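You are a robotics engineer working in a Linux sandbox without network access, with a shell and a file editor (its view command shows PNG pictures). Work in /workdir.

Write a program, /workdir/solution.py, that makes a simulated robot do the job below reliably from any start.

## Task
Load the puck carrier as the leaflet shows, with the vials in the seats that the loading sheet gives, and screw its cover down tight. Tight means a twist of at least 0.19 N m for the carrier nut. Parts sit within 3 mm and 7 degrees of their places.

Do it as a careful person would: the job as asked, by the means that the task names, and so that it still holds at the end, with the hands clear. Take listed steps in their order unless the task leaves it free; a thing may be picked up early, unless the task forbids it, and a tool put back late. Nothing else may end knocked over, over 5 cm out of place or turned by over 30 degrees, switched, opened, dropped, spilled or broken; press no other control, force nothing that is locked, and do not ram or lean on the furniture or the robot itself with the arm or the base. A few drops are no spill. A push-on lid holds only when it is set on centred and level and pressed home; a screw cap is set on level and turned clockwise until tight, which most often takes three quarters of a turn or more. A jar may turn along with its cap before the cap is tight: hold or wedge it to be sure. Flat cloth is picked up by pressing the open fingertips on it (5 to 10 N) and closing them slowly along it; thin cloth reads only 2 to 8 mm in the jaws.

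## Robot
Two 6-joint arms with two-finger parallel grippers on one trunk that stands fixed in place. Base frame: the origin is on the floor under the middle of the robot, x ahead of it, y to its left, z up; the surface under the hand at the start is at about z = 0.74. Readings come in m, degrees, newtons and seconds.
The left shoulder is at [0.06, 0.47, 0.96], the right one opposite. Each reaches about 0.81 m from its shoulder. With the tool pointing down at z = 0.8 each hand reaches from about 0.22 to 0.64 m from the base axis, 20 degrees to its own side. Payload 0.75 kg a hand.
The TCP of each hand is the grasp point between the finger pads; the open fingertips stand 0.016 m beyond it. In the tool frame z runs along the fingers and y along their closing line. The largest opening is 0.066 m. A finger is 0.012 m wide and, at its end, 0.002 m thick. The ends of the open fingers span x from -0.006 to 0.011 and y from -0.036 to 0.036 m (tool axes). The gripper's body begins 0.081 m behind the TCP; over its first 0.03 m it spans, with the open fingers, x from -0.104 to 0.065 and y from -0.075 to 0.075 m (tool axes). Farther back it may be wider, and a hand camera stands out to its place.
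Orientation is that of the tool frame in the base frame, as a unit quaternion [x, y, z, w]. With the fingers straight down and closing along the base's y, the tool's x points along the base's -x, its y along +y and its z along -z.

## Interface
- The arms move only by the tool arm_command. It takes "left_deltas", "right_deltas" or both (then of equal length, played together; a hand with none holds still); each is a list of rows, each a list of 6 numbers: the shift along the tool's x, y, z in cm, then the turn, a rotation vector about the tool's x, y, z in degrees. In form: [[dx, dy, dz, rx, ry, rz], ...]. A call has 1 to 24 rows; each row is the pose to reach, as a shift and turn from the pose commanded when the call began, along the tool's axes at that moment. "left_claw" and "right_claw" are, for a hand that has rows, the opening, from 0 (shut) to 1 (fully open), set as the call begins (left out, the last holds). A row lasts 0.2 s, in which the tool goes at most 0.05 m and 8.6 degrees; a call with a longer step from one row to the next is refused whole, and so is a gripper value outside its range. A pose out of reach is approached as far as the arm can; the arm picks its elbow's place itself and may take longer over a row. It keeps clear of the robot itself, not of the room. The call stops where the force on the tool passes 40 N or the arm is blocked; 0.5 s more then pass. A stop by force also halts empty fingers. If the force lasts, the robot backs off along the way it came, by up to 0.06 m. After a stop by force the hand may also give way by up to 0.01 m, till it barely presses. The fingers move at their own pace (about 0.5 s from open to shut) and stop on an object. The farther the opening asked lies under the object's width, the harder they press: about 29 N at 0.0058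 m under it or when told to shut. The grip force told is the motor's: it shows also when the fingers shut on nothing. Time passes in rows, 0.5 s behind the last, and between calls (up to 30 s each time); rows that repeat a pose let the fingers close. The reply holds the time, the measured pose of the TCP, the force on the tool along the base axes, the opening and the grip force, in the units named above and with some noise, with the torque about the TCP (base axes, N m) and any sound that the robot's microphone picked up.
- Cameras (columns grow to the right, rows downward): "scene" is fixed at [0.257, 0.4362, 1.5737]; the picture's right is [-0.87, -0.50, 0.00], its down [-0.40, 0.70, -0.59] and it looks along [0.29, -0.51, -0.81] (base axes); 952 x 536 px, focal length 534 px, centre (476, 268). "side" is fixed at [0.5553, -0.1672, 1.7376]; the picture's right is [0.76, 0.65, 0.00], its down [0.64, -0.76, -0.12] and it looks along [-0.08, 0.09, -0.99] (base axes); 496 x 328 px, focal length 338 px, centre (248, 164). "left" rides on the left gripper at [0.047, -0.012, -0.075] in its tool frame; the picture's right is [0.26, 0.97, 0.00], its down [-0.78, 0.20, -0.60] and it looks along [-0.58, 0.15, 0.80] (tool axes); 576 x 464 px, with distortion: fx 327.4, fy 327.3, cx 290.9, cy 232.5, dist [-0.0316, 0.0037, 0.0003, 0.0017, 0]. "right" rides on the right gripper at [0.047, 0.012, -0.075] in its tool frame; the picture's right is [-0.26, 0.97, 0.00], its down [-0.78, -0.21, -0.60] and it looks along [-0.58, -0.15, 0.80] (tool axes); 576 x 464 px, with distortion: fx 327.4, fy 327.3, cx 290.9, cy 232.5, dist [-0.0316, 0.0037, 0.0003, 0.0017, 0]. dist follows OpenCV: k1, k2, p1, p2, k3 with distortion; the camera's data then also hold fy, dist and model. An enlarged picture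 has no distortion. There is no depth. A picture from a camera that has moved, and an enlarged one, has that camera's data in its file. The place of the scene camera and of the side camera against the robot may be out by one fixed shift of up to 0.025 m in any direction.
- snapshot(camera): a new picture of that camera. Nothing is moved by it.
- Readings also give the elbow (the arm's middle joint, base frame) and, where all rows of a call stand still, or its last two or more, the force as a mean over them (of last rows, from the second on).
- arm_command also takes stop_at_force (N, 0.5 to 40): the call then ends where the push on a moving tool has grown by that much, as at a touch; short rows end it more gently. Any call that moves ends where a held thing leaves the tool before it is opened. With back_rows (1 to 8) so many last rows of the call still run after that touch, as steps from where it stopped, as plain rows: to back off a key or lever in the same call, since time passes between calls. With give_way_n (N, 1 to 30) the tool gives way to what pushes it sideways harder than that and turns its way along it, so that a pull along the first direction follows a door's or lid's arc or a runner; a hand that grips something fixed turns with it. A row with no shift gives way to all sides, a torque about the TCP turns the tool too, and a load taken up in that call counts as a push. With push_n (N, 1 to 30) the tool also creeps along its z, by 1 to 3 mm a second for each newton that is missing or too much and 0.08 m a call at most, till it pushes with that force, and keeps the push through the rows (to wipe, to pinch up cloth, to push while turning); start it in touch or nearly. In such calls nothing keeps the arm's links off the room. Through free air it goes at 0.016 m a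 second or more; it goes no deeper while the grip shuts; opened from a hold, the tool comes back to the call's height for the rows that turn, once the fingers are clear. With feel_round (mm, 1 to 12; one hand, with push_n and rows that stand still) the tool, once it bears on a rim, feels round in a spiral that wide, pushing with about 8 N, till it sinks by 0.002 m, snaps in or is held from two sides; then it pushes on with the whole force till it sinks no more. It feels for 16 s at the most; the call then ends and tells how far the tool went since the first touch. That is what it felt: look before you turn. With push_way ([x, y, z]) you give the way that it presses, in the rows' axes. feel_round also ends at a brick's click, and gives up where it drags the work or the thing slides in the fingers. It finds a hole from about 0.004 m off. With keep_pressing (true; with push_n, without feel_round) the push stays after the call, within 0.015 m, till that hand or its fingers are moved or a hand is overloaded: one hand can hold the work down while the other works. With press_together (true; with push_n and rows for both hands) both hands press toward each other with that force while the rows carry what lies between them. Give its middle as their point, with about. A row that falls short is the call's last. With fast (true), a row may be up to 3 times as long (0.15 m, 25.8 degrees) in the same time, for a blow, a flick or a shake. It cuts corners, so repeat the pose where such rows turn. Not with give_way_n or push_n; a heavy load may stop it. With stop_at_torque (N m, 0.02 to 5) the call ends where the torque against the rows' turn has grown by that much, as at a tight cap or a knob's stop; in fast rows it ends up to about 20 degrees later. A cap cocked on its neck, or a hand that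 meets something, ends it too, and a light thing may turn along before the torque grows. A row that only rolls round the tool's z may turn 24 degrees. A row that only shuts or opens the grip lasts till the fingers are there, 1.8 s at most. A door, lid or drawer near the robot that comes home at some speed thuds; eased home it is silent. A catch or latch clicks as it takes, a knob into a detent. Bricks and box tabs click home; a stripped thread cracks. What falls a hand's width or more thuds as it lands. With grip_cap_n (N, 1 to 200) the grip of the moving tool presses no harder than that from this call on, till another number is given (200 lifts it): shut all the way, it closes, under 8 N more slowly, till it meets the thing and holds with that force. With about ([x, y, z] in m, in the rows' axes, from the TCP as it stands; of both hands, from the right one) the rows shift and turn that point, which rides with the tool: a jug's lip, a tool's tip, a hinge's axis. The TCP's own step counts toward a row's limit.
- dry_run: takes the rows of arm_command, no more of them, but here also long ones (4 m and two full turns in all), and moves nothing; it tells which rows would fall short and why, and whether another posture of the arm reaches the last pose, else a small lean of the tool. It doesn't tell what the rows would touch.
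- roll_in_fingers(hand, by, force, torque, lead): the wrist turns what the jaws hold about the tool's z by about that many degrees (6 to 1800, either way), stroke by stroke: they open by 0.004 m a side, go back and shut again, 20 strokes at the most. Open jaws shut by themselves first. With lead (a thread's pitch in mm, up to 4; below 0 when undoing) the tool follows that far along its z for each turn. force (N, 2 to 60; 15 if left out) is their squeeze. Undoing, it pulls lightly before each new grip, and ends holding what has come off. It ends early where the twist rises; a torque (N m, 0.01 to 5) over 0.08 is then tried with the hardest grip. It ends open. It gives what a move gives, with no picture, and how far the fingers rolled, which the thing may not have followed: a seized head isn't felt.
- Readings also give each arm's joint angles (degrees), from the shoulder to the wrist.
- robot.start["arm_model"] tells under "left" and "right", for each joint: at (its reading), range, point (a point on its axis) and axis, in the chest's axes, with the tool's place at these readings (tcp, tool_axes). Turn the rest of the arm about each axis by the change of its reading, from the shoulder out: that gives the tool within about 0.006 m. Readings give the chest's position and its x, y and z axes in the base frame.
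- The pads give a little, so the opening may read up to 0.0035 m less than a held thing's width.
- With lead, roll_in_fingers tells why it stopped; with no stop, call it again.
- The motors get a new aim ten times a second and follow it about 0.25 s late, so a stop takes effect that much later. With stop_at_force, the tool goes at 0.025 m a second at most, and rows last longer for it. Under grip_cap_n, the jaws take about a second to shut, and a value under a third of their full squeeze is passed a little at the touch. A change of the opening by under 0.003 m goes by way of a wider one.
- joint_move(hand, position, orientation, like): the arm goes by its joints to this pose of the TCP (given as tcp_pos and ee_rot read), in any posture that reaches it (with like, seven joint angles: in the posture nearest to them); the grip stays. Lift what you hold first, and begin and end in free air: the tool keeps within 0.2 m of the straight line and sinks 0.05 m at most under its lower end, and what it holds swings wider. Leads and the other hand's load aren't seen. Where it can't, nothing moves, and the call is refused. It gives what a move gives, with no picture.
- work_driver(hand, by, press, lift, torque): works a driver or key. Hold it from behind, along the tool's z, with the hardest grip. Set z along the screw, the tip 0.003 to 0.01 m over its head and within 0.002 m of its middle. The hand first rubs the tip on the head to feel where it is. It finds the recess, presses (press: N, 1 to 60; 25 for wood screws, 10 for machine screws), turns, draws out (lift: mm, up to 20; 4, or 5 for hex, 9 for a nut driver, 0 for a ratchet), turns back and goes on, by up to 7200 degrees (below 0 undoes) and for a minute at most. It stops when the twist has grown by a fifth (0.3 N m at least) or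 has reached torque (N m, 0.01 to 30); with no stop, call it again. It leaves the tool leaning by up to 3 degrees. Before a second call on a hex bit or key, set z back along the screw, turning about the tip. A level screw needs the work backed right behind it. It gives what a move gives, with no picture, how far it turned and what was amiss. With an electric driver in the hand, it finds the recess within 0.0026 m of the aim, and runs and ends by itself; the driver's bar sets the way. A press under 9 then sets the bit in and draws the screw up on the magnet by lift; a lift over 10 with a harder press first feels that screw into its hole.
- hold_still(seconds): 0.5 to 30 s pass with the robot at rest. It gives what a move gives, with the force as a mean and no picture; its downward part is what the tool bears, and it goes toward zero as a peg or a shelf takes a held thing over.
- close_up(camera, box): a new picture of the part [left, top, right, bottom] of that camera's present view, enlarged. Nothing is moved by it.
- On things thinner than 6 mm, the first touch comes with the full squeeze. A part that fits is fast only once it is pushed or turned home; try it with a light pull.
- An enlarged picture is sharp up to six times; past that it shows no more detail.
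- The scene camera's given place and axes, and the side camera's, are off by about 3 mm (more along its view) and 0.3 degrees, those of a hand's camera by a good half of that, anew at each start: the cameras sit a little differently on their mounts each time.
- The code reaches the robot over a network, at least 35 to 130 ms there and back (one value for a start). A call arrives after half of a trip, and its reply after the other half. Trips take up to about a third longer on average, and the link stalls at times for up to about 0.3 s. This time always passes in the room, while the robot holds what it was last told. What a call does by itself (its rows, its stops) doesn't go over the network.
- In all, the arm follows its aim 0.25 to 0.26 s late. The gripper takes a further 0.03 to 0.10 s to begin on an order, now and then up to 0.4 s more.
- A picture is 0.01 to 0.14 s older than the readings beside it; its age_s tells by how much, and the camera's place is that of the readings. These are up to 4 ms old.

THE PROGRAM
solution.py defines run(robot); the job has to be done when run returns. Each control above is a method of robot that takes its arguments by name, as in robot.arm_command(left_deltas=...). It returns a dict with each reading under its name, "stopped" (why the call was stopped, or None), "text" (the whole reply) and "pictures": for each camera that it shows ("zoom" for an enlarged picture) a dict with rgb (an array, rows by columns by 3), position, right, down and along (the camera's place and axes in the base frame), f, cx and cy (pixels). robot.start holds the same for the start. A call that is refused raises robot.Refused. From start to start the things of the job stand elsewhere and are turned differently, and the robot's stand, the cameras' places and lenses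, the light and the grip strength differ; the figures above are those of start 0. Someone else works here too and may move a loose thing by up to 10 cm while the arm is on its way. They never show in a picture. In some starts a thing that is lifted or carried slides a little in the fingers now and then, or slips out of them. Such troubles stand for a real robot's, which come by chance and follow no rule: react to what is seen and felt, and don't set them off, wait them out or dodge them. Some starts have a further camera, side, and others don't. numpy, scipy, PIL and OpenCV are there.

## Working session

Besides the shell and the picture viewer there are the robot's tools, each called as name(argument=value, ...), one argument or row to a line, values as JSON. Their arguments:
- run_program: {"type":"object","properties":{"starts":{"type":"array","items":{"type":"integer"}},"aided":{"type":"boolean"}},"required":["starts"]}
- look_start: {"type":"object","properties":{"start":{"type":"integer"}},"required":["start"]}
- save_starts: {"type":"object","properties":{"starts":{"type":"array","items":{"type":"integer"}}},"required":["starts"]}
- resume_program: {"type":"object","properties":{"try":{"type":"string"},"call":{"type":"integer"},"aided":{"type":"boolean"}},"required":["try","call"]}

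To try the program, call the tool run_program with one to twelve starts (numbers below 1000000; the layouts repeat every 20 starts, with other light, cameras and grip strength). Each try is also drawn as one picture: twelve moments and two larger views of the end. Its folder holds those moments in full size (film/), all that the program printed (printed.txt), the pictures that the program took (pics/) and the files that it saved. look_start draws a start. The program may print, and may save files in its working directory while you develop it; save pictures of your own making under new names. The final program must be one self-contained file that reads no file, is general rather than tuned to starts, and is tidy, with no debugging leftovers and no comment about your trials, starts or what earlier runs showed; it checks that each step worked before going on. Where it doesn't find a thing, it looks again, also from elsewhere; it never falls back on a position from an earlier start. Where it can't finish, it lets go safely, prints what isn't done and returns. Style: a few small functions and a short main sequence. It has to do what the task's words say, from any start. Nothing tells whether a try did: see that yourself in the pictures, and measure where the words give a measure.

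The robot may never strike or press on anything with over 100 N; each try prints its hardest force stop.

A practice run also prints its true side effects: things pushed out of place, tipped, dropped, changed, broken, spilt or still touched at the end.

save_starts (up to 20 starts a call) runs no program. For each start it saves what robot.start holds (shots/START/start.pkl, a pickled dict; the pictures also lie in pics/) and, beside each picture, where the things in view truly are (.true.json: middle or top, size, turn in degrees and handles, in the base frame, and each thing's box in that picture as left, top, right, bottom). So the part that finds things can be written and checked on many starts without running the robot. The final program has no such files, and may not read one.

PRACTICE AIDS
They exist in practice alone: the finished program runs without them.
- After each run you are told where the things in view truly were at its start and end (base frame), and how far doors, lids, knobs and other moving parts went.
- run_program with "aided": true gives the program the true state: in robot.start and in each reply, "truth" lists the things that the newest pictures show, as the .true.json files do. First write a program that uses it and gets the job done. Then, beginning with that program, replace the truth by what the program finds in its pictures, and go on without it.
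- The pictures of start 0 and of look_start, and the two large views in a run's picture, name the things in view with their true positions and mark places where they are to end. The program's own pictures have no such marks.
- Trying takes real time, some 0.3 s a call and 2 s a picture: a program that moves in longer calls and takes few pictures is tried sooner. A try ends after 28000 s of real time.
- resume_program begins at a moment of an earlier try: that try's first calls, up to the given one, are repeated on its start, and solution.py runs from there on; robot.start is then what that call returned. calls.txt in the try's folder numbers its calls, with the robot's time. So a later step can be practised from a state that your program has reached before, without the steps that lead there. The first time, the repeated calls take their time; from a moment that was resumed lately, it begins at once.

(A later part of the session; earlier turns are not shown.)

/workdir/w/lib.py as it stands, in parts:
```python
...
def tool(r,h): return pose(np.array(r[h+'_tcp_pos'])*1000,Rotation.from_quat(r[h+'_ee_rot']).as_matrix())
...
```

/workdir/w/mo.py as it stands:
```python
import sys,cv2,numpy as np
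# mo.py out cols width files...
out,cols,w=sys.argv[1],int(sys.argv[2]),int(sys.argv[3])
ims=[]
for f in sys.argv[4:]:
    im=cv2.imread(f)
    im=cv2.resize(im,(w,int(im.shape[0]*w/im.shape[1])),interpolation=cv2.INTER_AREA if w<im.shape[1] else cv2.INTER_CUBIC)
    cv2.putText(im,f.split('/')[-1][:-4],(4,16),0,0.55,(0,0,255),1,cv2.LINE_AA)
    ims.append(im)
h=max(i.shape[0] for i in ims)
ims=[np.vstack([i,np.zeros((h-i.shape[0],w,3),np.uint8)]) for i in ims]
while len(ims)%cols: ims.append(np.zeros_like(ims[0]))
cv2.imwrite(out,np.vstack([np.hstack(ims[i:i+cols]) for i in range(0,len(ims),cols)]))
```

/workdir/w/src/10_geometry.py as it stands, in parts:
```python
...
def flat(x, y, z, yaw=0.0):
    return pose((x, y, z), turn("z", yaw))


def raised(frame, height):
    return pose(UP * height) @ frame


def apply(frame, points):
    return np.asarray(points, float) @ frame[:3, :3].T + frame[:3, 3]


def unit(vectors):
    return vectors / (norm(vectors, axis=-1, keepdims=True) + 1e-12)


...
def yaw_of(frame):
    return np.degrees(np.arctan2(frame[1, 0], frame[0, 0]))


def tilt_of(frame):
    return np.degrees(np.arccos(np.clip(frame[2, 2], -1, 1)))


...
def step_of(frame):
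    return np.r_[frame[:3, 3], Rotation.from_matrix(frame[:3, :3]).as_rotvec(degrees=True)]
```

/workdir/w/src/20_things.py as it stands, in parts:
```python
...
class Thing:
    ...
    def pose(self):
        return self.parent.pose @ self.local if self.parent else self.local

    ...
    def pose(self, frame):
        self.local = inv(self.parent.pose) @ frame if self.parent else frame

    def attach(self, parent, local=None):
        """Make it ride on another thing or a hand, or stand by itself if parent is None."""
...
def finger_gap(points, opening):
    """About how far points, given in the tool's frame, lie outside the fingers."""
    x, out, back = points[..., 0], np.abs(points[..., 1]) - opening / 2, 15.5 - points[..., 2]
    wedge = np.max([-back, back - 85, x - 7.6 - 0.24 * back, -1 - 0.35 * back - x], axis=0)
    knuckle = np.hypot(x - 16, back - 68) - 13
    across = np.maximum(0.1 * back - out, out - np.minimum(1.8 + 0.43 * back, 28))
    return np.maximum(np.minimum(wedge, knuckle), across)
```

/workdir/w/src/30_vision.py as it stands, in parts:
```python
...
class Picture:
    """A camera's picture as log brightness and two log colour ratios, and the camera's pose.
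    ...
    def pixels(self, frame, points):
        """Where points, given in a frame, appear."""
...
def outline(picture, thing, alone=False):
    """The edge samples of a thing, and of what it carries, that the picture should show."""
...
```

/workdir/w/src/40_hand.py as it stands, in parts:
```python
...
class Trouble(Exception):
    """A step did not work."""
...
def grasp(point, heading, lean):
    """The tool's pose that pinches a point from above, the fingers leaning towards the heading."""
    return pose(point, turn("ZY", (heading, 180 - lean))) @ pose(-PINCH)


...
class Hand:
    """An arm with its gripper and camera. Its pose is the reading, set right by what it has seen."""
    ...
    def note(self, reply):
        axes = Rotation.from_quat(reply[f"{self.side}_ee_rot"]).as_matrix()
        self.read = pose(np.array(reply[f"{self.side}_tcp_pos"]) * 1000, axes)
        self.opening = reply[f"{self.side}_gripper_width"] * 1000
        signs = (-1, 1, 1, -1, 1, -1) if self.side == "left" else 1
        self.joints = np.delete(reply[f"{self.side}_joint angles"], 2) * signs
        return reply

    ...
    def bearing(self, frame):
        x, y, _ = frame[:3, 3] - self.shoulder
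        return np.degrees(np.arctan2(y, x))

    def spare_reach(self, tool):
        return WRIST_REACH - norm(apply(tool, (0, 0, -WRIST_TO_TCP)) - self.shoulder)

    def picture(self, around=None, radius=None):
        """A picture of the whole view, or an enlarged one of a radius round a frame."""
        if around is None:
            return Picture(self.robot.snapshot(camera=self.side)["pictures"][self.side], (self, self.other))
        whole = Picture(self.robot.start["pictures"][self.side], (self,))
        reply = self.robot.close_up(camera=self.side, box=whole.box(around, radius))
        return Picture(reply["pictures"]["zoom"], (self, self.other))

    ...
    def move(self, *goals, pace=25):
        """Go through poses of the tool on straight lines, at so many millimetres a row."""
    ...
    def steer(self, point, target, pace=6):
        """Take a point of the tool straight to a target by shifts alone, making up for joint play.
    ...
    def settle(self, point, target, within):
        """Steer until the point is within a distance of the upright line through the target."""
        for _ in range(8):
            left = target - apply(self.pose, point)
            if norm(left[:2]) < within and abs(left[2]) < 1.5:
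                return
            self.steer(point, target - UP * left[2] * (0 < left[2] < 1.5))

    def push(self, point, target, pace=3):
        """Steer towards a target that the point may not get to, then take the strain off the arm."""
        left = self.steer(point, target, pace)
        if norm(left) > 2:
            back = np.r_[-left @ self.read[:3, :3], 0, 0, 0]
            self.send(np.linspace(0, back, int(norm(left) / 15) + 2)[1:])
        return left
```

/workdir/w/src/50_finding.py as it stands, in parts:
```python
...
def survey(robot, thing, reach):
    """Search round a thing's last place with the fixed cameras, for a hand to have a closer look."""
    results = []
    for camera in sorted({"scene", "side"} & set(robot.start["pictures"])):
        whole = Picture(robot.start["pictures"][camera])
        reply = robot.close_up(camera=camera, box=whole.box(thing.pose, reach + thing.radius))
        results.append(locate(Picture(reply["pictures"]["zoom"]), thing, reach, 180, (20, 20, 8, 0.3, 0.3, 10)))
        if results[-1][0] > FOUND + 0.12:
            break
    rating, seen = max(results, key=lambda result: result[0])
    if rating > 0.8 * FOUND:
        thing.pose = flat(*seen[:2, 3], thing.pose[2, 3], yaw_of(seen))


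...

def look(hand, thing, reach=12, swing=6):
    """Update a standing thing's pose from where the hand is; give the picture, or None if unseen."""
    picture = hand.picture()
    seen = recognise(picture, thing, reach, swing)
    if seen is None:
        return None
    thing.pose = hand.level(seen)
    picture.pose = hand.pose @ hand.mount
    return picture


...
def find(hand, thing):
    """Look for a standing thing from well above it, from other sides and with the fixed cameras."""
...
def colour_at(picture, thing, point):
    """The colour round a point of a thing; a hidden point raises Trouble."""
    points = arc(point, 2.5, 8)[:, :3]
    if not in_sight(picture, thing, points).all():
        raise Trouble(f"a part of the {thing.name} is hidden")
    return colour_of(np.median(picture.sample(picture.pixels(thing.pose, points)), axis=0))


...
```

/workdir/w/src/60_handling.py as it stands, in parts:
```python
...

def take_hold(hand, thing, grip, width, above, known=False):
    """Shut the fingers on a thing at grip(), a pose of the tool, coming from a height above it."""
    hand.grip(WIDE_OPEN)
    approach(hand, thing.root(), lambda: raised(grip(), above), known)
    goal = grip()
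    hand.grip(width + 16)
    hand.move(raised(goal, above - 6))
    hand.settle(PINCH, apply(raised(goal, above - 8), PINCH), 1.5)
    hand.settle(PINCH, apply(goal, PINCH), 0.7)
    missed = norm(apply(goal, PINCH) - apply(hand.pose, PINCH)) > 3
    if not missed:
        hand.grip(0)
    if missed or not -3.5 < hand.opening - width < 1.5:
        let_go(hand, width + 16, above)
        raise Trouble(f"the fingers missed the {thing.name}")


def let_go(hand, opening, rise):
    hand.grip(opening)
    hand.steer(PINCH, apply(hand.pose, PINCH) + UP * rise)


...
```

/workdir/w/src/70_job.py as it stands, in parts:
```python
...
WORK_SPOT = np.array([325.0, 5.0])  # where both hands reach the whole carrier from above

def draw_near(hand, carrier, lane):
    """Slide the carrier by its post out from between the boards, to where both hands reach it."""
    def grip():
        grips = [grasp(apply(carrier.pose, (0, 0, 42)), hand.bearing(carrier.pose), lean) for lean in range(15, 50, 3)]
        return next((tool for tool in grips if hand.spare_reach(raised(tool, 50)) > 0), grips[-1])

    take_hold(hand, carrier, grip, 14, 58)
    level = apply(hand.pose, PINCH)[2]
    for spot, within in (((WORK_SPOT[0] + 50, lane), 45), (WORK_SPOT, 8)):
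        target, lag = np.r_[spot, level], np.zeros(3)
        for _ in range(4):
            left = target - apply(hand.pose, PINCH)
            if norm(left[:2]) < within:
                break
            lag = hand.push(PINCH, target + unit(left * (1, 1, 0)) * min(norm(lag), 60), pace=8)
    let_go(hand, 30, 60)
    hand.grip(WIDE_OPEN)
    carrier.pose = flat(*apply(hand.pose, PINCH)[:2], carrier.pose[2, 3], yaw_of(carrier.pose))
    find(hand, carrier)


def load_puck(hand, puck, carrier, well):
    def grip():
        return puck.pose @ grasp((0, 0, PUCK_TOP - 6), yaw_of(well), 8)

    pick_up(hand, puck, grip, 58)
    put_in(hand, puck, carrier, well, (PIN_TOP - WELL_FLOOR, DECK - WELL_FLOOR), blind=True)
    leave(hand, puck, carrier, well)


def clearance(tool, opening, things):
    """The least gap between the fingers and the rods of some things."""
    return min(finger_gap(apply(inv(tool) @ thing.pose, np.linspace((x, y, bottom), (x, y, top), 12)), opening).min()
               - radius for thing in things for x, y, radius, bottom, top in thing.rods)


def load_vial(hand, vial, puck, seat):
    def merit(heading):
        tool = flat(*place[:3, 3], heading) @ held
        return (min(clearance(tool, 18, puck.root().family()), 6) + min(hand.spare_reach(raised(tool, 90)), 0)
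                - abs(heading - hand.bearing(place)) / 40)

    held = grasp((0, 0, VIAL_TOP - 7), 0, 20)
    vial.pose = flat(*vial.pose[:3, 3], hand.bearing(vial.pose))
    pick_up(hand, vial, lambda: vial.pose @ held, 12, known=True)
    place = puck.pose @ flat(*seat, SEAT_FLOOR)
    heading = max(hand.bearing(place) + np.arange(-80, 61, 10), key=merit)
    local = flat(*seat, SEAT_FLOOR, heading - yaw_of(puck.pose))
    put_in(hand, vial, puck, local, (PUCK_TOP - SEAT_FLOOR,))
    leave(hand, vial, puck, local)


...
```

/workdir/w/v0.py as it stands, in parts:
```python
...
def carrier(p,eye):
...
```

View /workdir/w/a.png

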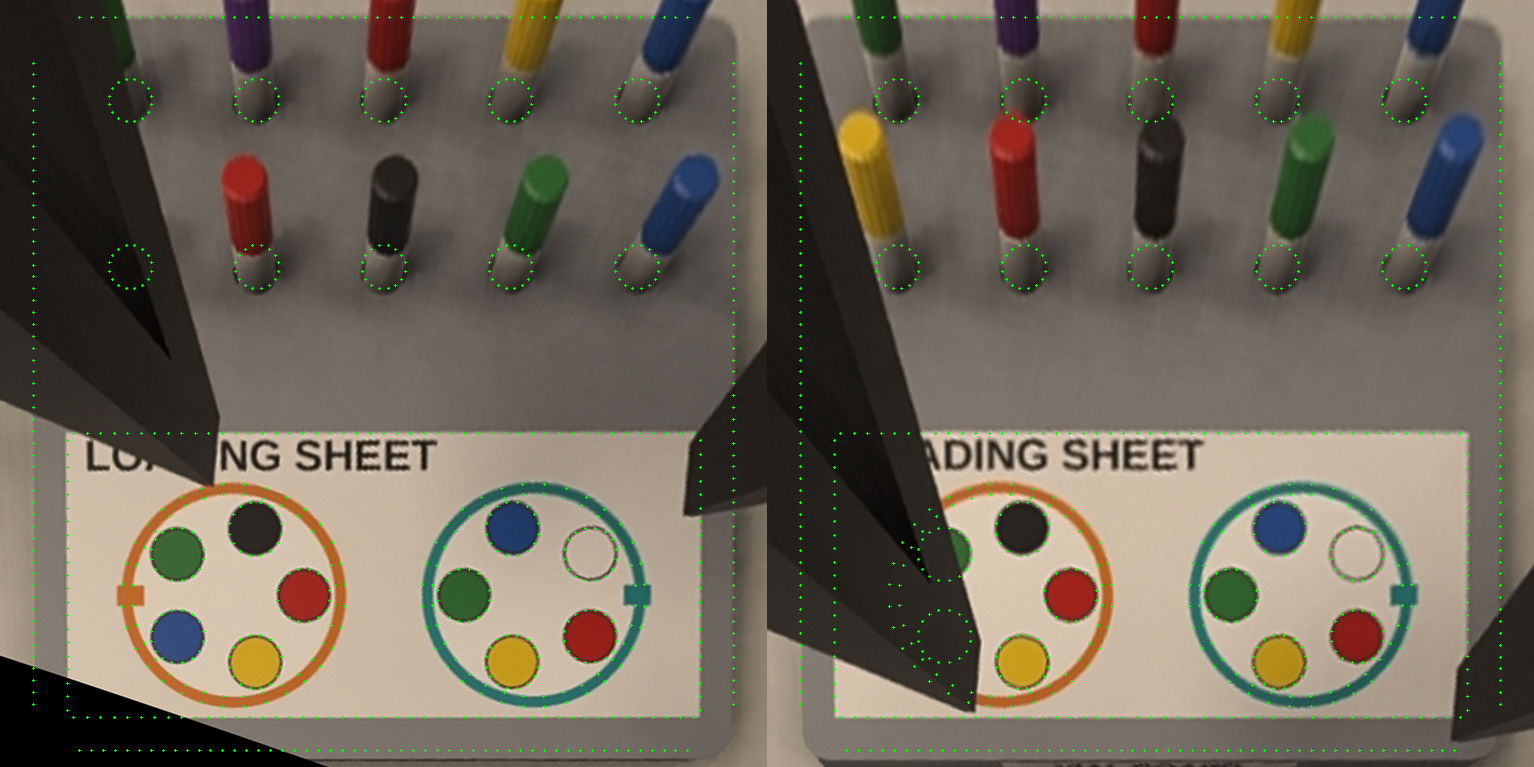

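```bash
cd /workdir && sed -i 's/def look(hand, thing, reach=12, swing=6)/def look(hand, thing, reach=20, swing=6)/; s/points = arc(point, 2.5, 8)/points = arc(point, 2, 8)/' w/src/50_finding.py && cat > w/dev.py <<'E'


# ================================================================ DEV
import os as _os, time as _time, pickle as _pickle, traceback as _tb
cv2.setNumThreads(1)
np.set_printoptions(precision=1,suppress=True,linewidth=250)
_D=dict(depth=0,clock=0,n=0,f=None,inloc=0,calls=[],k=0,robot=None)
def _log(*a): print('%6.1f'%_D['clock'],' '*_D['depth'],*a,file=_D['f'],flush=True)
def _v(a): return '['+' '.join('%.1f'%x for x in np.ravel(a))+']'
def _s(a):
    if isinstance(a,Thing): return a.name
    if isinstance(a,Hand): return a.side
    if isinstance(a,Picture): return 'P%d'%a.id
    if isinstance(a,np.ndarray): return _v([*a[:3,3],yaw_of(a),tilt_of(a)]) if a.shape==(4,4) else _v(a)
    if isinstance(a,float): return '%.2f'%a
    if isinstance(a,(list,tuple)): return '('+','.join(map(_s,a))+')'
    return '' if callable(a) else str(a)[:30]
def _trace(f,name):
    def g(*a,**k):
        _log(name,*map(_s,a));_D['depth']+=1
        try:
            r=f(*a,**k)
            if r is not None and not isinstance(r,Picture): _log('->',_s(r))
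            return r
        except Exception as e:
            if not getattr(e,'logged',0): _log('!!',repr(e));e.logged=1
            raise
        finally: _D['depth']-=1
    return g
_pi=Picture.__init__
def _pinit(s,d,*a):
    _pi(s,d,*a);s.data=d;s.id=-1
    if not any(d is x for x in _D['robot'].start['pictures'].values()):
        _D['n']+=1;s.id=_D['n'];cv2.imwrite('raw/%03d.png'%s.id,d['rgb'][:,:,::-1])
Picture.__init__=_pinit
def _flatten(o,memo):
    if isinstance(o,(Thing,Hand,Picture)):
        if id(o) not in memo:
            d=memo[id(o)]={'@':type(o).__name__}
            d.update({k:_flatten(v,memo) for k,v in vars(o).items() if k not in('robot','tone','data','ov')})
        return memo[id(o)]
    if isinstance(o,(list,tuple)): return type(o)(_flatten(x,memo) for x in o)
    return o
def _save(name,a,k):
    _D['k']+=1;_pickle.dump((name,_flatten(a,{}),k),open('raw/c%04d.pkl'%_D['k'],'wb'));return 'c%d'%_D['k']
def _draw(p,t,r,alone=False):
    if not hasattr(p,'ov'): p.ov={}
    p.ov[t.name]=(p.pixels(t.pose,outline(p,t,alone)[:,:3]),r)
    im=np.ascontiguousarray(p.data['rgb'][:,:,::-1]).copy()
    for i,(n,(Q,r)) in enumerate(p.ov.items()):
        c=[(0,255,0),(255,0,255),(0,0,255),(255,255,0)][i%4]
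        for q in Q: cv2.circle(im,tuple(int(v) for v in q*16),10,c,-1,cv2.LINE_AA,4)
        cv2.putText(im,'%s %.2f'%(n,r),(4,im.shape[0]-8-18*i),0,.55,c,1,cv2.LINE_AA)
    cv2.imwrite('ov/%03d.jpg'%p.id,im)
_fit,_locate=fit,locate
def fit(ps,t,*a,**k):
    if _D['inloc']: return _fit(ps,t,*a,**k)
    c=_save('fit',(ps,t,*a),k);g=t.pose;r=_fit(ps,t,*a,**k)
    _log('fit',c,_s(ps),t.name,'r=%.2f'%r,'d',_v(step_of(inv(g)@t.pose)))
    for p in ps: _draw(p,t,r,k.get('alone',False))
    return r
def locate(p,t,*a,**k):
    c=_save('locate',(p,t,*a),k);g=t.pose;_D['inloc']=1;t0=_time.process_time()
    r,F=_locate(p,t,*a,**k);_D['inloc']=0
    _log('locate',c,_s(p),t.name,a[:2],'r=%.2f'%r,_s(F),'d',_v(step_of(inv(g)@F)),'%.1fs'%(_time.process_time()-t0))
    t.pose=F;_draw(p,t,r);t.pose=g
    return r,F
for _n in 'survey calibrate find approach read_board take_hold let_go pick_up sight line_up lower put_in leave draw_near load_puck load_vial fit_cover fit_nut screw_down seated recover stand_up find_vial feel_in give_up press_home check_load set_aside'.split():
    if _n in globals(): globals()[_n]=_trace(globals()[_n],_n)
for _n in('settle','move','push'): setattr(Hand,_n,_trace(getattr(Hand,_n),_n))
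_st=Hand.steer
def _steer(s,p,t,*a,**k):
    w=t-apply(s.pose,p);r=_st(s,p,t,*a,**k);_log('steer',_v(w),'left',_v(r),'F',_v(_D['calls'][-1][2][s.side+'_wrist_force']),'w %.1f'%s.opening);return r
Hand.steer=_steer
class _R:
    def __init__(s,r): s.r=r;s.start=r.start;s.Refused=r.Refused
    def __getattr__(s,n):
        def f(**k):
            r=getattr(s.r,n)(**k);_D['clock']=r.get('clock',_D['clock'])
            _D['calls'].append((n,k,{a:b for a,b in r.items() if a!='pictures'}))
            extra=[l for l in r['text'].split('\n') if not l.startswith(('clock','left_','right_','chest','left joints','right joints'))] if n not in('snapshot','close_up') else []
            if extra or r.get('stopped'): _log('TEXT',n,r.get('stopped'),extra)
            for h in('left','right'):
                if h+'_claw' in k: _log('claw call#%d'%len(_D['calls']),'%.1f -> %.1f'%(k[h+'_claw']*66,r[h+'_gripper_width']*1e3),r[h+'_gripper_force'])
            return r
        return f
_run=run
def run(robot):
    for d in('raw','ov'): _os.makedirs(d,exist_ok=True)
    _D['f']=open('log.txt','w');_D['robot']=robot
    try: _run(_R(robot))
    except Exception: _log(_tb.format_exc());print(_tb.format_exc()[-200:])
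    finally: _pickle.dump(_D['calls'],open('calls.pkl','wb'));_log('cpu',_time.process_time())
E
cat > w/build.sh <<'E'
#!/bin/bash
cd /workdir; cat w/src/[0-8]*.py > solution.py; [ "$1" = final ] || cat w/dev.py >> solution.py; python3 -c "import ast;ast.parse(open('solution.py').read())"
E
chmod +x w/build.sh; w/build.sh
```

```text
(no output)
```

run_program(
  starts=[0,1],
)

```text
start 0: the program ran to its end; ended at 52 s after 36 calls; force stops 0; side effects: none; picture: runs/010_start0/film.png
truly, at the start (base frame, m): puck carrier middle [0.541, -0.036, 0.779], turned -94.0 degrees; orange vial puck middle [0.48, 0.158, 0.763], turned 89.0 degrees; teal vial puck middle [0.468, 0.277, 0.763], turned -79.0 degrees; red sample vial middle [0.627, -0.267, 0.763], turned 91.0 degrees; yellow sample vial middle [0.575, -0.192, 0.763], turned 91.0 degrees; blue sample vial middle [0.579, -0.344, 0.763], turned 91.0 degrees; green sample vial middle [0.625, -0.191, 0.763], turned 91.0 degrees; black sample vial middle [0.577, -0.268, 0.763], turned 91.0 degrees; green sample vial middle [0.578, -0.306, 0.763], turned 91.0 degrees; blue sample vial middle [0.629, -0.343, 0.763], turned 91.0 degrees; red sample vial middle [0.576, -0.23, 0.763], turned 91.0 degrees; yellow sample vial middle [0.628, -0.305, 0.763], turned 91.0 degrees; carrier cover middle [0.601, 0.23, 0.763], turned -85.0 degrees; carrier nut middle [0.529, 0.223, 0.76], turned 95.0 degrees; vial board middle [0.542, -0.269, 0.746], turned -89.0 degrees; purple sample vial middle [0.626, -0.229, 0.763], turned 91.0 degrees
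truly, at the end (base frame, m): puck carrier middle [0.376, -0.011, 0.779], turned -146.0 degrees; orange vial puck middle [0.48, 0.158, 0.763], turned 89.0 degrees; teal vial puck middle [0.468, 0.277, 0.763], turned -79.0 degrees; red sample vial middle [0.627, -0.267, 0.763], turned 91.0 degrees; yellow sample vial middle [0.575, -0.192, 0.763], turned 91.0 degrees; blue sample vial middle [0.579, -0.344, 0.763], turned 91.0 degrees; green sample vial middle [0.625, -0.191, 0.763], turned 91.0 degrees; black sample vial middle [0.577, -0.268, 0.763], turned 91.0 degrees; green sample vial middle [0.578, -0.306, 0.763], turned 91.0 degrees; blue sample vial middle [0.629, -0.343, 0.763], turned 91.0 degrees; red sample vial middle [0.576, -0.23, 0.763], turned 91.0 degrees; yellow sample vial middle [0.628, -0.305, 0.763], turned 91.0 degrees; carrier cover middle [0.601, 0.23, 0.763], turned -85.0 degrees; carrier nut middle [0.529, 0.223, 0.76], turned 95.0 degrees; puck board middle [0.534, 0.223, 0.75], turned -85.0 degrees; vial board middle [0.542, -0.269, 0.746], turned -89.0 degrees
elf.side} arm was stopped: {reply['stopped']}")
<run_path>.Trouble: the right arm was stopped: stopped in row 12 (right hand): the held thing left the tool; the commanded pose is now the measured one

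start 1: the program ran to its end; ended at 63 s after 44 calls; force stops 0; side effects: none; picture: runs/010_start1/film.png
truly, at the start (base frame, m): puck carrier middle [0.538, -0.048, 0.779], turned -91.0 degrees; orange vial puck middle [0.475, 0.179, 0.763], turned 92.0 degrees; teal vial puck middle [0.459, 0.298, 0.763], turned -76.0 degrees; red sample vial middle [0.596, -0.269, 0.763], turned 91.0 degrees; yellow sample vial middle [0.545, -0.194, 0.763], turned 91.0 degrees; blue sample vial middle [0.548, -0.346, 0.763], turned 91.0 degrees; green sample vial middle [0.595, -0.193, 0.763], turned 91.0 degrees; black sample vial middle [0.546, -0.27, 0.763], turned 91.0 degrees; green sample vial middle [0.547, -0.308, 0.763], turned 91.0 degrees; blue sample vial middle [0.598, -0.345, 0.763], turned 91.0 degrees; red sample vial middle [0.546, -0.232, 0.763], turned 91.0 degrees; yellow sample vial middle [0.597, -0.307, 0.763], turned 91.0 degrees; carrier cover middle [0.594, 0.255, 0.763], turned -82.0 degrees; carrier nut middle [0.521, 0.246, 0.76], turned 98.0 degrees; vial board middle [0.511, -0.271, 0.746], turned -89.0 degrees; puck board middle [0.526, 0.246, 0.75], turned -82.0 degrees
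truly, at the end (base frame, m): puck carrier middle [0.505, 0.027, 0.779], turned -91.0 degrees; orange vial puck middle [0.475, 0.179, 0.763], turned 92.0 degrees; teal vial puck middle [0.459, 0.298, 0.763], turned -76.0 degrees; red sample vial middle [0.596, -0.269, 0.763], turned 91.0 degrees; yellow sample vial middle [0.545, -0.194, 0.763], turned 91.0 degrees; blue sample vial middle [0.548, -0.346, 0.763], turned 91.0 degrees; green sample vial middle [0.595, -0.193, 0.763], turned 91.0 degrees; black sample vial middle [0.546, -0.27, 0.763], turned 91.0 degrees; green sample vial middle [0.547, -0.308, 0.763], turned 91.0 degrees; blue sample vial middle [0.598, -0.345, 0.763], turned 91.0 degrees; red sample vial middle [0.546, -0.232, 0.763], turned 91.0 degrees; yellow sample vial middle [0.597, -0.307, 0.763], turned 91.0 degrees; carrier cover middle [0.594, 0.255, 0.763], turned -82.0 degrees; carrier nut middle [0.521, 0.246, 0.76], turned 98.0 degrees; puck board middle [0.526, 0.246, 0.75], turned -82.0 degrees; purple sample vial middle [0.596, -0.231, 0.763], turned 91.0 degrees
self.side} arm was stopped: {reply['stopped']}")
<run_path>.Trouble: the right arm was stopped: stopped in row 6 (right hand): the held thing left the tool; the commanded pose is now the measured one
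```

```bash
cd /workdir; head -c 9000 runs/010_start0/log.txt
```

```text
   0.0  move left [279.2 259.3 935.0 136.1 165.0]
   2.4  calibrate left
   2.4   move left [281.6 258.7 938.7 136.5 164.7]
   3.2   fit c1 (P1) fingers r=0.43 d [-0.5 -0.1 8.1 0.0 0.0 0.0]
   3.2   fit c2 (P1) fingers r=0.61 d [3.7 -1.9 -1.7 0.1 0.0 -0.1]
   3.2   fit c3 (P1) fingers r=0.61 d [-0.3 2.1 -1.7 0.1 0.0 -0.1]
   3.2   fit c4 (P1) fingers r=0.61 d [-0.3 -1.9 -1.7 0.1 0.0 -0.1]
   3.2  move right [279.2 -259.3 935.0 -136.1 165.0]
   5.6  calibrate right
   5.6   move right [279.4 -260.4 937.4 -136.3 164.8]
   6.5   fit c5 (P2) fingers r=0.72 d [-0.7 4.1 2.7 0.0 -0.0 0.0]
   6.5   fit c6 (P2) fingers r=0.72 d [-0.7 0.1 2.7 0.0 -0.0 0.0]
   6.5   fit c7 (P2) fingers r=0.43 d [-0.3 1.8 -7.5 0.0 -0.0 -0.0]
   6.5   fit c8 (P2) fingers r=0.72 d [-4.7 0.1 2.7 0.0 -0.0 0.0]
   6.5  survey <<run_path>._R object at 0x7f5 carrier 400
   6.5   locate c9 P3 carrier (400, 180) r=0.50 [539.5 -29.0 729.1 -93.6 0.1] d [39.5 -29.0 -10.9 -0.1 0.0 -93.6] 2.6s
   6.5  survey <<run_path>._R object at 0x7f5 vial board 400
   6.5   locate c10 P4 vial board (400, 180) r=0.57 [541.4 -261.4 729.4 -89.0 0.3] d [41.4 -261.4 -10.6 -0.3 0.1 -89.0] 4.0s
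   6.5  survey <<run_path>._R object at 0x7f5 cover 400
   6.5   locate c11 P5 cover (400, 180) r=0.55 [597.3 236.6 752.1 -84.6 0.0] d [97.3 236.6 -6.9 -0.0 0.0 -84.6] 2.4s
   6.5  survey <<run_path>._R object at 0x7f5 teal puck 400
   6.5   locate c12 P6 teal puck (400, 180) r=0.71 [467.5 282.7 736.7 -78.7 0.1] d [-32.5 282.7 -15.3 0.0 -0.1 -78.7] 1.6s
   6.5  survey <<run_path>._R object at 0x7f5 orange puck 400
   6.5   locate c13 P7 orange puck (400, 180) r=0.71 [479.1 163.1 735.8 89.5 0.0] d [-20.9 163.1 -16.2 -0.0 0.0 89.5] 1.7s
   6.5  survey <<run_path>._R object at 0x7f5 nut 110
   6.5   locate c14 P8 nut (110, 180) r=0.44 [523.0 232.3 752.0 -95.1 0.0] d [8.4 4.9 -0.0 -0.0 -0.0 -95.1] 1.6s
   6.5   locate c15 P9 nut (110, 180) r=0.67 [532.5 225.9 746.5 -70.4 0.0] d [17.8 -1.6 -5.5 -0.0 -0.0 -70.4] 0.5s
   6.5  read_board right vial board
   6.5   approach right vial board 
   6.5    find right vial board
   6.5     move right [476.0 -289.7 927.9 -156.6 175.0]
  24.4     locate c16 P10 vial board (40, 12) r=0.61 [538.4 -260.6 739.2 -85.3 2.7] d [-0.8 -3.0 -0.8 -2.1 1.8 3.7] 0.2s
  24.4    move right [488.3 -289.9 941.1 -157.2 180.0]
  25.9    locate c17 P11 vial board (20, 6) r=0.60 [545.0 -264.4 741.1 -84.8 0.5] d [-1.6 -0.2 -0.0 -0.2 0.5 0.4] 0.2s
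  25.9   -> ((teal,[-6.5 20.0],blue),(teal,[-21.0 0.0],green),(teal,[-6.5 -20.0],yellow),(teal,[17.0 -12.3],red),(orange,[17.0 12.3],blue),(orange,[-6.5 20.0],yellow),(orange,[-21.0 0.0],red),(orange,[-6.5 -20.0],black),(orange,[17.0 -12.3],green))
  25.9  draw_near right carrier -20.08
  25.9   take_hold right carrier  14 58
  27.1    claw call#18 66.0 -> 66.0 0.0
  27.1    approach right carrier  False
  27.1     find right carrier
  27.1      move right [487.9 -76.4 907.2 -137.4 172.0]
  29.5      locate c18 P12 carrier (40, 12) r=0.60 [542.4 -35.6 743.2 -89.7 1.8] d [6.5 3.3 3.2 1.8 -0.1 3.8] 0.2s
  29.5     move right [536.2 -36.3 885.0 -137.7 162.0] [536.2 -36.3 851.7 -137.7 162.0]
  31.5     locate c19 P13 carrier (20, 6) r=0.55 [542.8 -40.1 743.5 -90.3 0.7] d [4.9 5.3 1.8 0.5 -0.5 -0.6] 0.1s
  31.5     move right [540.6 -40.2 853.4 -138.2 162.0]
  32.6     locate c20 P14 carrier (20, 6) r=0.56 [541.6 -39.7 741.8 -90.2 0.2] d [0.5 -0.2 -1.6 0.1 -0.2 0.1] 0.1s
  34.1    claw call#25 30.0 -> 30.1 0.1
  34.1    move right [540.1 -40.4 845.8 -138.2 162.0]
  34.9    settle right [1.5 0.0 10.0] [541.4 -39.3 833.8] 1.50
  35.7     steer [-2.0 -0.5 -4.2] left [0.1 1.3 3.1] F [5.9 3.9 0.0] w 30.1
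  36.5     steer [0.1 1.3 3.1] left [0.3 1.0 -0.6] F [-0.7 -1.3 -1.4] w 30.1
  36.5    settle right [1.5 0.0 10.0] [541.4 -39.3 783.8] 0.70
  39.0     steer [0.3 1.0 -50.6] left [-2.2 -1.6 -5.7] F [-1.7 -1.3 1.8] w 30.1
  40.0     steer [-2.2 -1.6 -5.7] left [-1.2 -0.4 -1.0] F [1.1 2.2 0.1] w 30.1
  40.9     steer [-1.2 -0.4 -1.0] left [0.6 0.9 1.5] F [4.1 2.6 -0.3] w 30.1
  41.7     steer [0.6 0.9 1.5] left [0.1 0.4 -0.4] F [-3.9 -2.9 -0.5] w 30.1
  42.7    claw call#33 0.0 -> 13.6 28.8
  42.7   push right [1.5 0.0 10.0] [375.0 -20.1 785.2]
  47.8    steer [-167.5 19.4 0.0] left [-30.4 19.7 0.9] F [11.7 3.5 -6.0] w 13.7
  49.0    -> [-30.4 19.7 0.9]
  49.0   push right [1.5 0.0 10.0] [325.0 5.0 785.2]
  52.4    TEXT arm_command stopped in row 12 (right hand): the held thing left the tool; the commanded pose is now the measured one ['stopped in row 12 (right hand): the held thing left the tool; the commanded pose is now the measured one']
  52.4    !! Trouble('the right arm was stopped: stopped in row 12 (right hand): the held thing left the tool; the commanded pose is now the measured one')
  52.4  Traceback (most recent call last):
  File "solution.py", line 1037, in run
    try: _run(_R(robot))
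         ~~~~^^^^^^^^^^^
  File "solution.py", line 938, in run
    draw_near(right, carrier, (board.pose[1, 3] + nut.pose[1, 3]) / 2)
    ~~~~~~~~~^^^^^^^^^^^^^^^^^^^^^^^^^^^^^^^^^^^^^^^^^^^^^^^^^^^^^^^^^
  File "solution.py", line 968, in g
    r=f(*a,**k)
  File "solution.py", line 857, in draw_near
    lag = hand.push(PINCH, target + unit(left * (1, 1, 0)) * min(norm(lag), 60), pace=8)
  File "solution.py", line 968, in g
    r=f(*a,**k)
  File "solution.py", line 615, in push
    left = self.steer(point, target, pace)
  File "solution.py", line 1019, in _steer
    w=t-apply(s.pose,p);r=_st(s,p,t,*a,**k);_log('steer',_v(w),'left',_v(r),'F',_v(_D['calls'][-1][2][s.side+'_wrist_force']),'w %.1f'%s.opening);return r
                          ~~~^^^^^^^^^^^^^^
  File "solution.py", line 600, in steer
    self.send(steps)
    ~~~~~~~~~^^^^^^^
  File "solution.py", line 553, in send
    raise Trouble(f"the {self.side} arm was stopped: {reply['stopped']}")
<run_path>.Trouble: the right arm was stopped: stopped in row 12 (right hand): the held thing left the tool; the commanded pose is now the measured one

  52.4  cpu 16.599377309
```

```bash
cd /workdir && grep -A45 draw_near runs/010_start1/log.txt | grep -v "File\|~~\|\^" | cut -c1-150 | head -42; ls runs/010_start0/film; python3 w/mo.py w/a.png 3 600 $(ls runs/010_start0/film/*.png | sed -n '10,12p') $(ls runs/010_start1/film/*.png | sed -n '10,12p')
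```

```text
  30.7  draw_near right carrier -15.12
  30.7   take_hold right carrier  14 58
  31.9    claw call#20 66.0 -> 66.1 0.1
  31.9    approach right carrier  False
  31.9     find right carrier
  31.9      move right [491.8 -93.9 910.6 -138.9 175.0]
  34.4      locate c20 P14 carrier (40, 12) r=0.58 [541.4 -47.7 741.0 -88.5 1.3] d [-5.5 2.7 1.0 1.3 0.1 3.3] 0.2s
  34.4     move right [536.6 -48.7 885.0 -138.5 165.0] [536.6 -48.7 849.9 -138.5 165.0]
  36.4     locate c21 P15 carrier (20, 6) r=0.43 [538.6 -32.1 740.3 -86.2 1.8] d [-15.8 1.6 0.4 1.1 1.5 2.4] 0.1s
  36.4     move right [535.5 -36.0 849.8 -137.6 162.0]
  37.5     locate c22 P16 carrier (20, 6) r=0.18 [520.3 -54.6 740.5 -84.0 1.0] d [18.6 -17.7 0.7 -0.4 -1.0 2.2] 0.1s
  37.5     find right carrier
  37.5      move right [535.3 -36.1 885.0 -137.6 162.4] [485.0 -82.1 907.0 -137.6 172.0]
  39.5      locate c23 P17 carrier (40, 12) r=0.16 [502.2 4.4 738.4 -85.2 1.9] d [-41.6 -31.9 -1.4 -1.8 -0.4 0.9] 0.2s
  39.5      locate c24 P18 carrier (120, 180) r=0.61 [501.9 27.7 735.5 -85.5 1.8] d [-64.8 -30.6 -4.3 -0.9 -1.5 0.6] 7.2s
  39.5     move right [502.5 30.5 885.0 -131.5 156.0] [502.5 30.5 848.6 -131.5 156.0]
  49.2     locate c25 P19 carrier (20, 6) r=0.60 [510.5 30.1 739.2 -85.2 0.9] d [2.9 5.9 0.3 0.3 -0.9 0.3] 0.1s
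  49.2     move right [507.4 29.6 848.8 -131.8 153.0]
  50.3     locate c26 P20 carrier (20, 6) r=0.59 [509.3 31.4 738.8 -84.9 0.1] d [0.5 -0.3 -0.4 0.1 -0.0 0.4] 0.1s
  51.7    claw call#34 30.0 -> 30.3 0.0
  51.7    move right [507.0 29.1 842.4 -131.8 153.0]
  52.5    settle right [1.5 0.0 10.0] [509.1 31.5 830.8] 1.50
  53.6     steer [1.5 1.5 7.4] left [0.3 -0.0 1.8] F [-2.7 -3.2 -0.3] w 30.3
  54.4     steer [0.3 -0.0 1.8] left [0.7 -0.2 0.7] F [-3.2 -2.4 -1.1] w 30.3
  54.4    settle right [1.5 0.0 10.0] [509.1 31.5 780.8] 0.70
  56.9     steer [0.7 -0.2 -49.3] left [-1.3 -0.5 5.1] F [-0.3 -1.5 0.8] w 30.3
  57.8     steer [-1.3 -0.5 5.1] left [2.0 1.7 6.4] F [-1.2 -0.6 -0.9] w 30.3
  58.8     steer [2.0 1.7 6.4] left [0.2 -1.6 -2.4] F [-2.3 -2.4 0.0] w 30.3
  59.6     steer [0.2 -1.6 -2.4] left [-1.0 -1.1 -2.6] F [2.6 2.3 -1.0] w 30.3
  60.5     steer [-1.0 -1.1 -2.6] left [-0.3 -0.3 -0.8] F [3.2 3.7 -0.1] w 30.3
  61.5    claw call#43 0.0 -> 13.6 22.9
  61.5   push right [1.5 0.0 10.0] [375.0 -15.1 781.6]
  63.3    TEXT arm_command stopped in row 6 (right hand): the held thing left the tool; the commanded pose is now the measured one ['stopped in row 6 
  63.3    !! Trouble('the right arm was stopped: stopped in row 6 (right hand): the held thing left the tool; the commanded pose is now the measured o
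  63.3  Traceback (most recent call last):
    try: _run(_R(robot))
    draw_near(right, carrier, (board.pose[1, 3] + nut.pose[1, 3]) / 2)
    r=f(*a,**k)
    lag = hand.push(PINCH, target + unit(left * (1, 1, 0)) * min(norm(lag), 60), pace=8)
    r=f(*a,**k)
    left = self.steer(point, target, pace)
    w=t-apply(s.pose,p);r=_st(s,p,t,*a,**k);_log('steer',_v(w),'left',_v(r),'F',_v(_D['calls'][-1][2][s.side+'_wrist_force']),'w %.1f'%s.opening);retu
00_0s.png
01_6s.png
02_14s.png
03_14s.png
04_20s.png
05_26s.png
06_31s.png
07_36s.png
08_42s.png
09_42s.png
10_48s.png
11_52s.png
```

View /workdir/w/a.png

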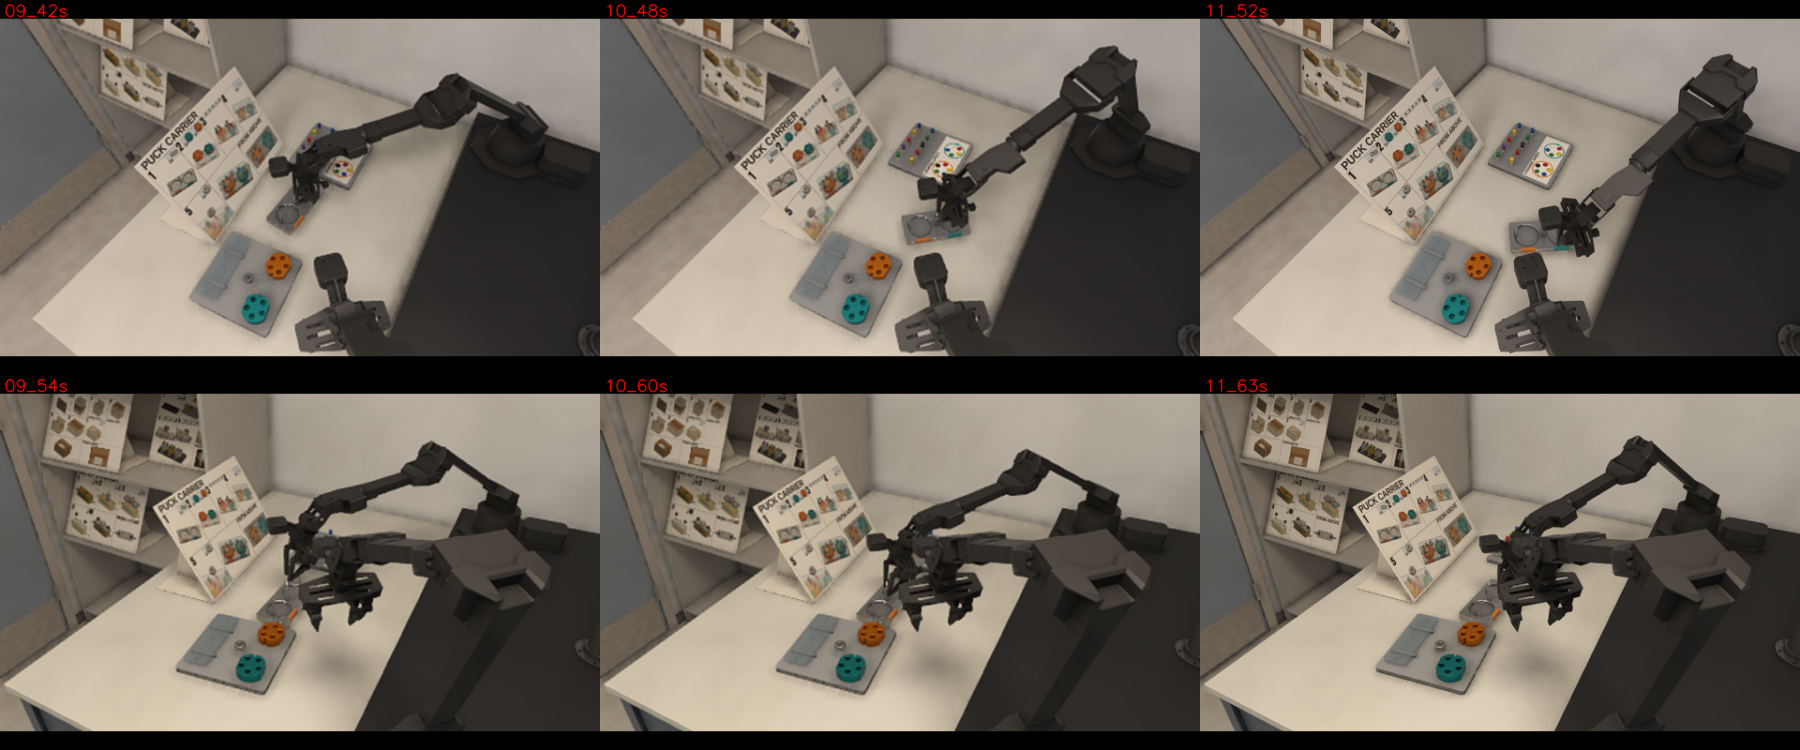

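```bash
cd /workdir/w/src && python3 - <<'E'
s=open('70_job.py').read()
a=s.index('def draw_near');b=s.index('def load_puck')
s=s[:a]+'''def pull_carrier(hand, carrier, spot):
    """Slide the carrier some way towards a spot, held low on its post with a pad facing the pull."""
    def merit(tool):
        facing = abs(tool[:2, 1] @ unit(spot - carrier.pose[:2, 3]))
        return (min(clearance(tool, 26, [carrier]), 5) + min(hand.spare_reach(raised(tool, 60)), 0)
                - np.degrees(np.arccos(min(facing, 1))) / 8 + tilt_of(tool) / 10)

    def grip():
        headings = hand.bearing(carrier.pose) + np.arange(-45, 46, 5)
        return max((flat(*carrier.pose[:3, 3], heading) @ grasp((2, 0, DECK + 12), 0, lean)
                    for heading in headings for lean in range(10, 51, 4)), key=merit)

    take_hold(hand, carrier, grip, 14, 70, known=True)
    way = spot - carrier.pose[:2, 3]
    carrier.attach(hand)
    try:
        hand.push(PINCH, apply(hand.pose, PINCH) + np.r_[unit(way) * (min(norm(way), 120) + 30), 0], pace=7)
    except Trouble as trouble:
        print(trouble)
    carrier.attach(None)
    carrier.pose = flat(*carrier.pose[:2, 3], TABLE, yaw_of(carrier.pose))
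    let_go(hand, 30, 70)
    hand.grip(WIDE_OPEN)
    if not look(hand, carrier, 25, 40):
        find(hand, carrier)


def draw_near(hand, carrier, lane):
    """Slide the carrier along the lane between the boards to where both hands reach all of it."""
    find(hand, carrier)
    for _ in range(8):
        if norm(WORK_SPOT - carrier.pose[:2, 3]) < 18:
            return
        pull_carrier(hand, carrier, np.array([WORK_SPOT[0] + 50, lane]) if carrier.pose[0, 3] > 450 else WORK_SPOT)
    raise Trouble("the carrier does not come within reach")


'''+s[b:]
a=s.index('def clearance');b=s.index('def load_vial')
s=s[:a]+s[b:]
open('70_job.py','w').write(s)
s=open('60_handling.py').read()
s=s.replace('''def take_hold(''','''def clearance(tool, opening, things):
    """The least gap between the rods of some things and the fingers, camera and body of a gripper."""
    rods = [(apply(inv(tool) @ thing.pose, np.linspace((x, y, bottom), (x, y, top), 12)), [radius] * 12)
            for thing in things for x, y, radius, bottom, top in thing.rods]
    points, radii = map(np.concatenate, zip(*rods))
    to_camera = norm(np.c_[points[:, 0] - 51, np.maximum(abs(points[:, 1]) - 8, 0), points[:, 2] + 81], axis=1) - 17
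    return (np.min([finger_gap(points, opening), to_camera, points[:, 2] + 78], axis=0) - radii).min()


def take_hold(''')
s=s.replace('''    hand.move(raised(goal, above - 6))
    hand.settle(PINCH, apply(raised(goal, above - 8), PINCH), 1.5)
''','''    hand.move(raised(goal, above - 5))
    hand.steer(PINCH, apply(raised(goal, 8), PINCH))
''')
open('60_handling.py','w').write(s)
E
cd /workdir; sed -i 's/except Exception: _log(_tb.format_exc());print(_tb.format_exc()\[-200:\])/except Trouble as e: print("TROUBLE",e)\n    except Exception: _log(_tb.format_exc()[-900:]);print(_tb.format_exc()[-200:])/' w/dev.py; w/build.sh
```

```text
(no output)
```

run_program(
  starts=[0,1],
)

```text
start 0: the program ran to its end; ended at 742 s after 651 calls; force stops 0; side effects: puck nut is still touched; puck nut does not stay where it was left; picture: runs/011_start0/film.png
truly, at the start (base frame, m): puck carrier middle [0.541, -0.036, 0.779], turned -94.0 degrees; orange vial puck middle [0.48, 0.158, 0.763], turned 89.0 degrees; teal vial puck middle [0.468, 0.277, 0.763], turned -79.0 degrees; red sample vial middle [0.627, -0.267, 0.763], turned 91.0 degrees; yellow sample vial middle [0.575, -0.192, 0.763], turned 91.0 degrees; blue sample vial middle [0.579, -0.344, 0.763], turned 91.0 degrees; green sample vial middle [0.625, -0.191, 0.763], turned 91.0 degrees; black sample vial middle [0.577, -0.268, 0.763], turned 91.0 degrees; green sample vial middle [0.578, -0.306, 0.763], turned 91.0 degrees; blue sample vial middle [0.629, -0.343, 0.763], turned 91.0 degrees; red sample vial middle [0.576, -0.23, 0.763], turned 91.0 degrees; yellow sample vial middle [0.628, -0.305, 0.763], turned 91.0 degrees; carrier cover middle [0.601, 0.23, 0.763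], turned -85.0 degrees; carrier nut middle [0.529, 0.223, 0.76], turned 95.0 degrees; vial board middle [0.542, -0.269, 0.746], turned -89.0 degrees; purple sample vial middle [0.626, -0.229, 0.763], turned 91.0 degrees
truly, at the end (base frame, m): puck carrier middle [0.335, 0.003, 0.779], turned -160.0 degrees; orange vial puck middle [0.377, 0.019, 0.763], turned 19.0 degrees; teal vial puck middle [0.292, -0.012, 0.763], turned -160.0 degrees; red sample vial middle [0.357, 0.013, 0.778], turned 91.0 degrees; yellow sample vial middle [0.292, 0.01, 0.778], turned 76.0 degrees; blue sample vial middle [0.305, -0.029, 0.778], turned 138.0 degrees; green sample vial middle [0.397, 0.013, 0.778], turned 118.0 degrees; black sample vial middle [0.377, -0.002, 0.778], turned 167.0 degrees; green sample vial middle [0.312, -0.005, 0.778], turned 145.0 degrees; blue sample vial middle [0.389, 0.037, 0.778], turned 103.0 degrees; red sample vial middle [0.272, -0.006, 0.778], turned 130.0 degrees; yellow sample vial middle [0.364, 0.036, 0.778], turned 123.0 degrees; carrier cover middle [0.334, 0.003, 0.803], turned -160.0 degrees; carrier nut middle [0.341, 0.004, 0.848], turned 63.0 degrees; puck board middle [0.534, 0.223, 0.75], turned -85.0 degrees; vial board middle [0.541, -0.27, 0.746], turned -89.0 degrees
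TROUBLE the nut is not to be seen over its place

start 1: the program ran to its end; ended at 109 s after 73 calls; force stops 0; side effects: puck teal is still touched; puck teal does not stay where it was left; picture: runs/011_start1/film.png
truly, at the start (base frame, m): puck carrier middle [0.538, -0.048, 0.779], turned -91.0 degrees; orange vial puck middle [0.475, 0.179, 0.763], turned 92.0 degrees; teal vial puck middle [0.459, 0.298, 0.763], turned -76.0 degrees; red sample vial middle [0.596, -0.269, 0.763], turned 91.0 degrees; yellow sample vial middle [0.545, -0.194, 0.763], turned 91.0 degrees; blue sample vial middle [0.548, -0.346, 0.763], turned 91.0 degrees; green sample vial middle [0.595, -0.193, 0.763], turned 91.0 degrees; black sample vial middle [0.546, -0.27, 0.763], turned 91.0 degrees; green sample vial middle [0.547, -0.308, 0.763], turned 91.0 degrees; blue sample vial middle [0.598, -0.345, 0.763], turned 91.0 degrees; red sample vial middle [0.546, -0.232, 0.763], turned 91.0 degrees; yellow sample vial middle [0.597, -0.307, 0.763], turned 91.0 degrees; carrier cover middle [0.594, 0.255, 0.763], turned -82.0 degrees; carrier nut middle [0.521, 0.246, 0.76], turned 98.0 degrees; vial board middle [0.511, -0.271, 0.746], turned -89.0 degrees; puck board middle [0.526, 0.246, 0.75], turned -82.0 degrees
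truly, at the end (base frame, m): puck carrier middle [0.331, 0.004, 0.779], turned -146.0 degrees; orange vial puck middle [0.475, 0.179, 0.763], turned 92.0 degrees; teal vial puck middle [0.307, -0.025, 0.837], turned -142.0 degrees; red sample vial middle [0.596, -0.269, 0.763], turned 91.0 degrees; yellow sample vial middle [0.545, -0.194, 0.763], turned 91.0 degrees; blue sample vial middle [0.548, -0.346, 0.763], turned 91.0 degrees; green sample vial middle [0.595, -0.193, 0.763], turned 91.0 degrees; black sample vial middle [0.546, -0.27, 0.763], turned 91.0 degrees; green sample vial middle [0.547, -0.308, 0.763], turned 91.0 degrees; blue sample vial middle [0.598, -0.345, 0.763], turned 91.0 degrees; red sample vial middle [0.546, -0.232, 0.763], turned 91.0 degrees; yellow sample vial middle [0.597, -0.307, 0.763], turned 91.0 degrees; carrier cover middle [0.594, 0.255, 0.763], turned -82.0 degrees; carrier nut middle [0.521, 0.246, 0.76], turned 98.0 degrees; vial board middle [0.511, -0.271, 0.746], turned -89.0 degrees; puck board middle [0.526, 0.246, 0.75], turned -82.0 degrees
TROUBLE the teal puck is not to be seen over its place
```

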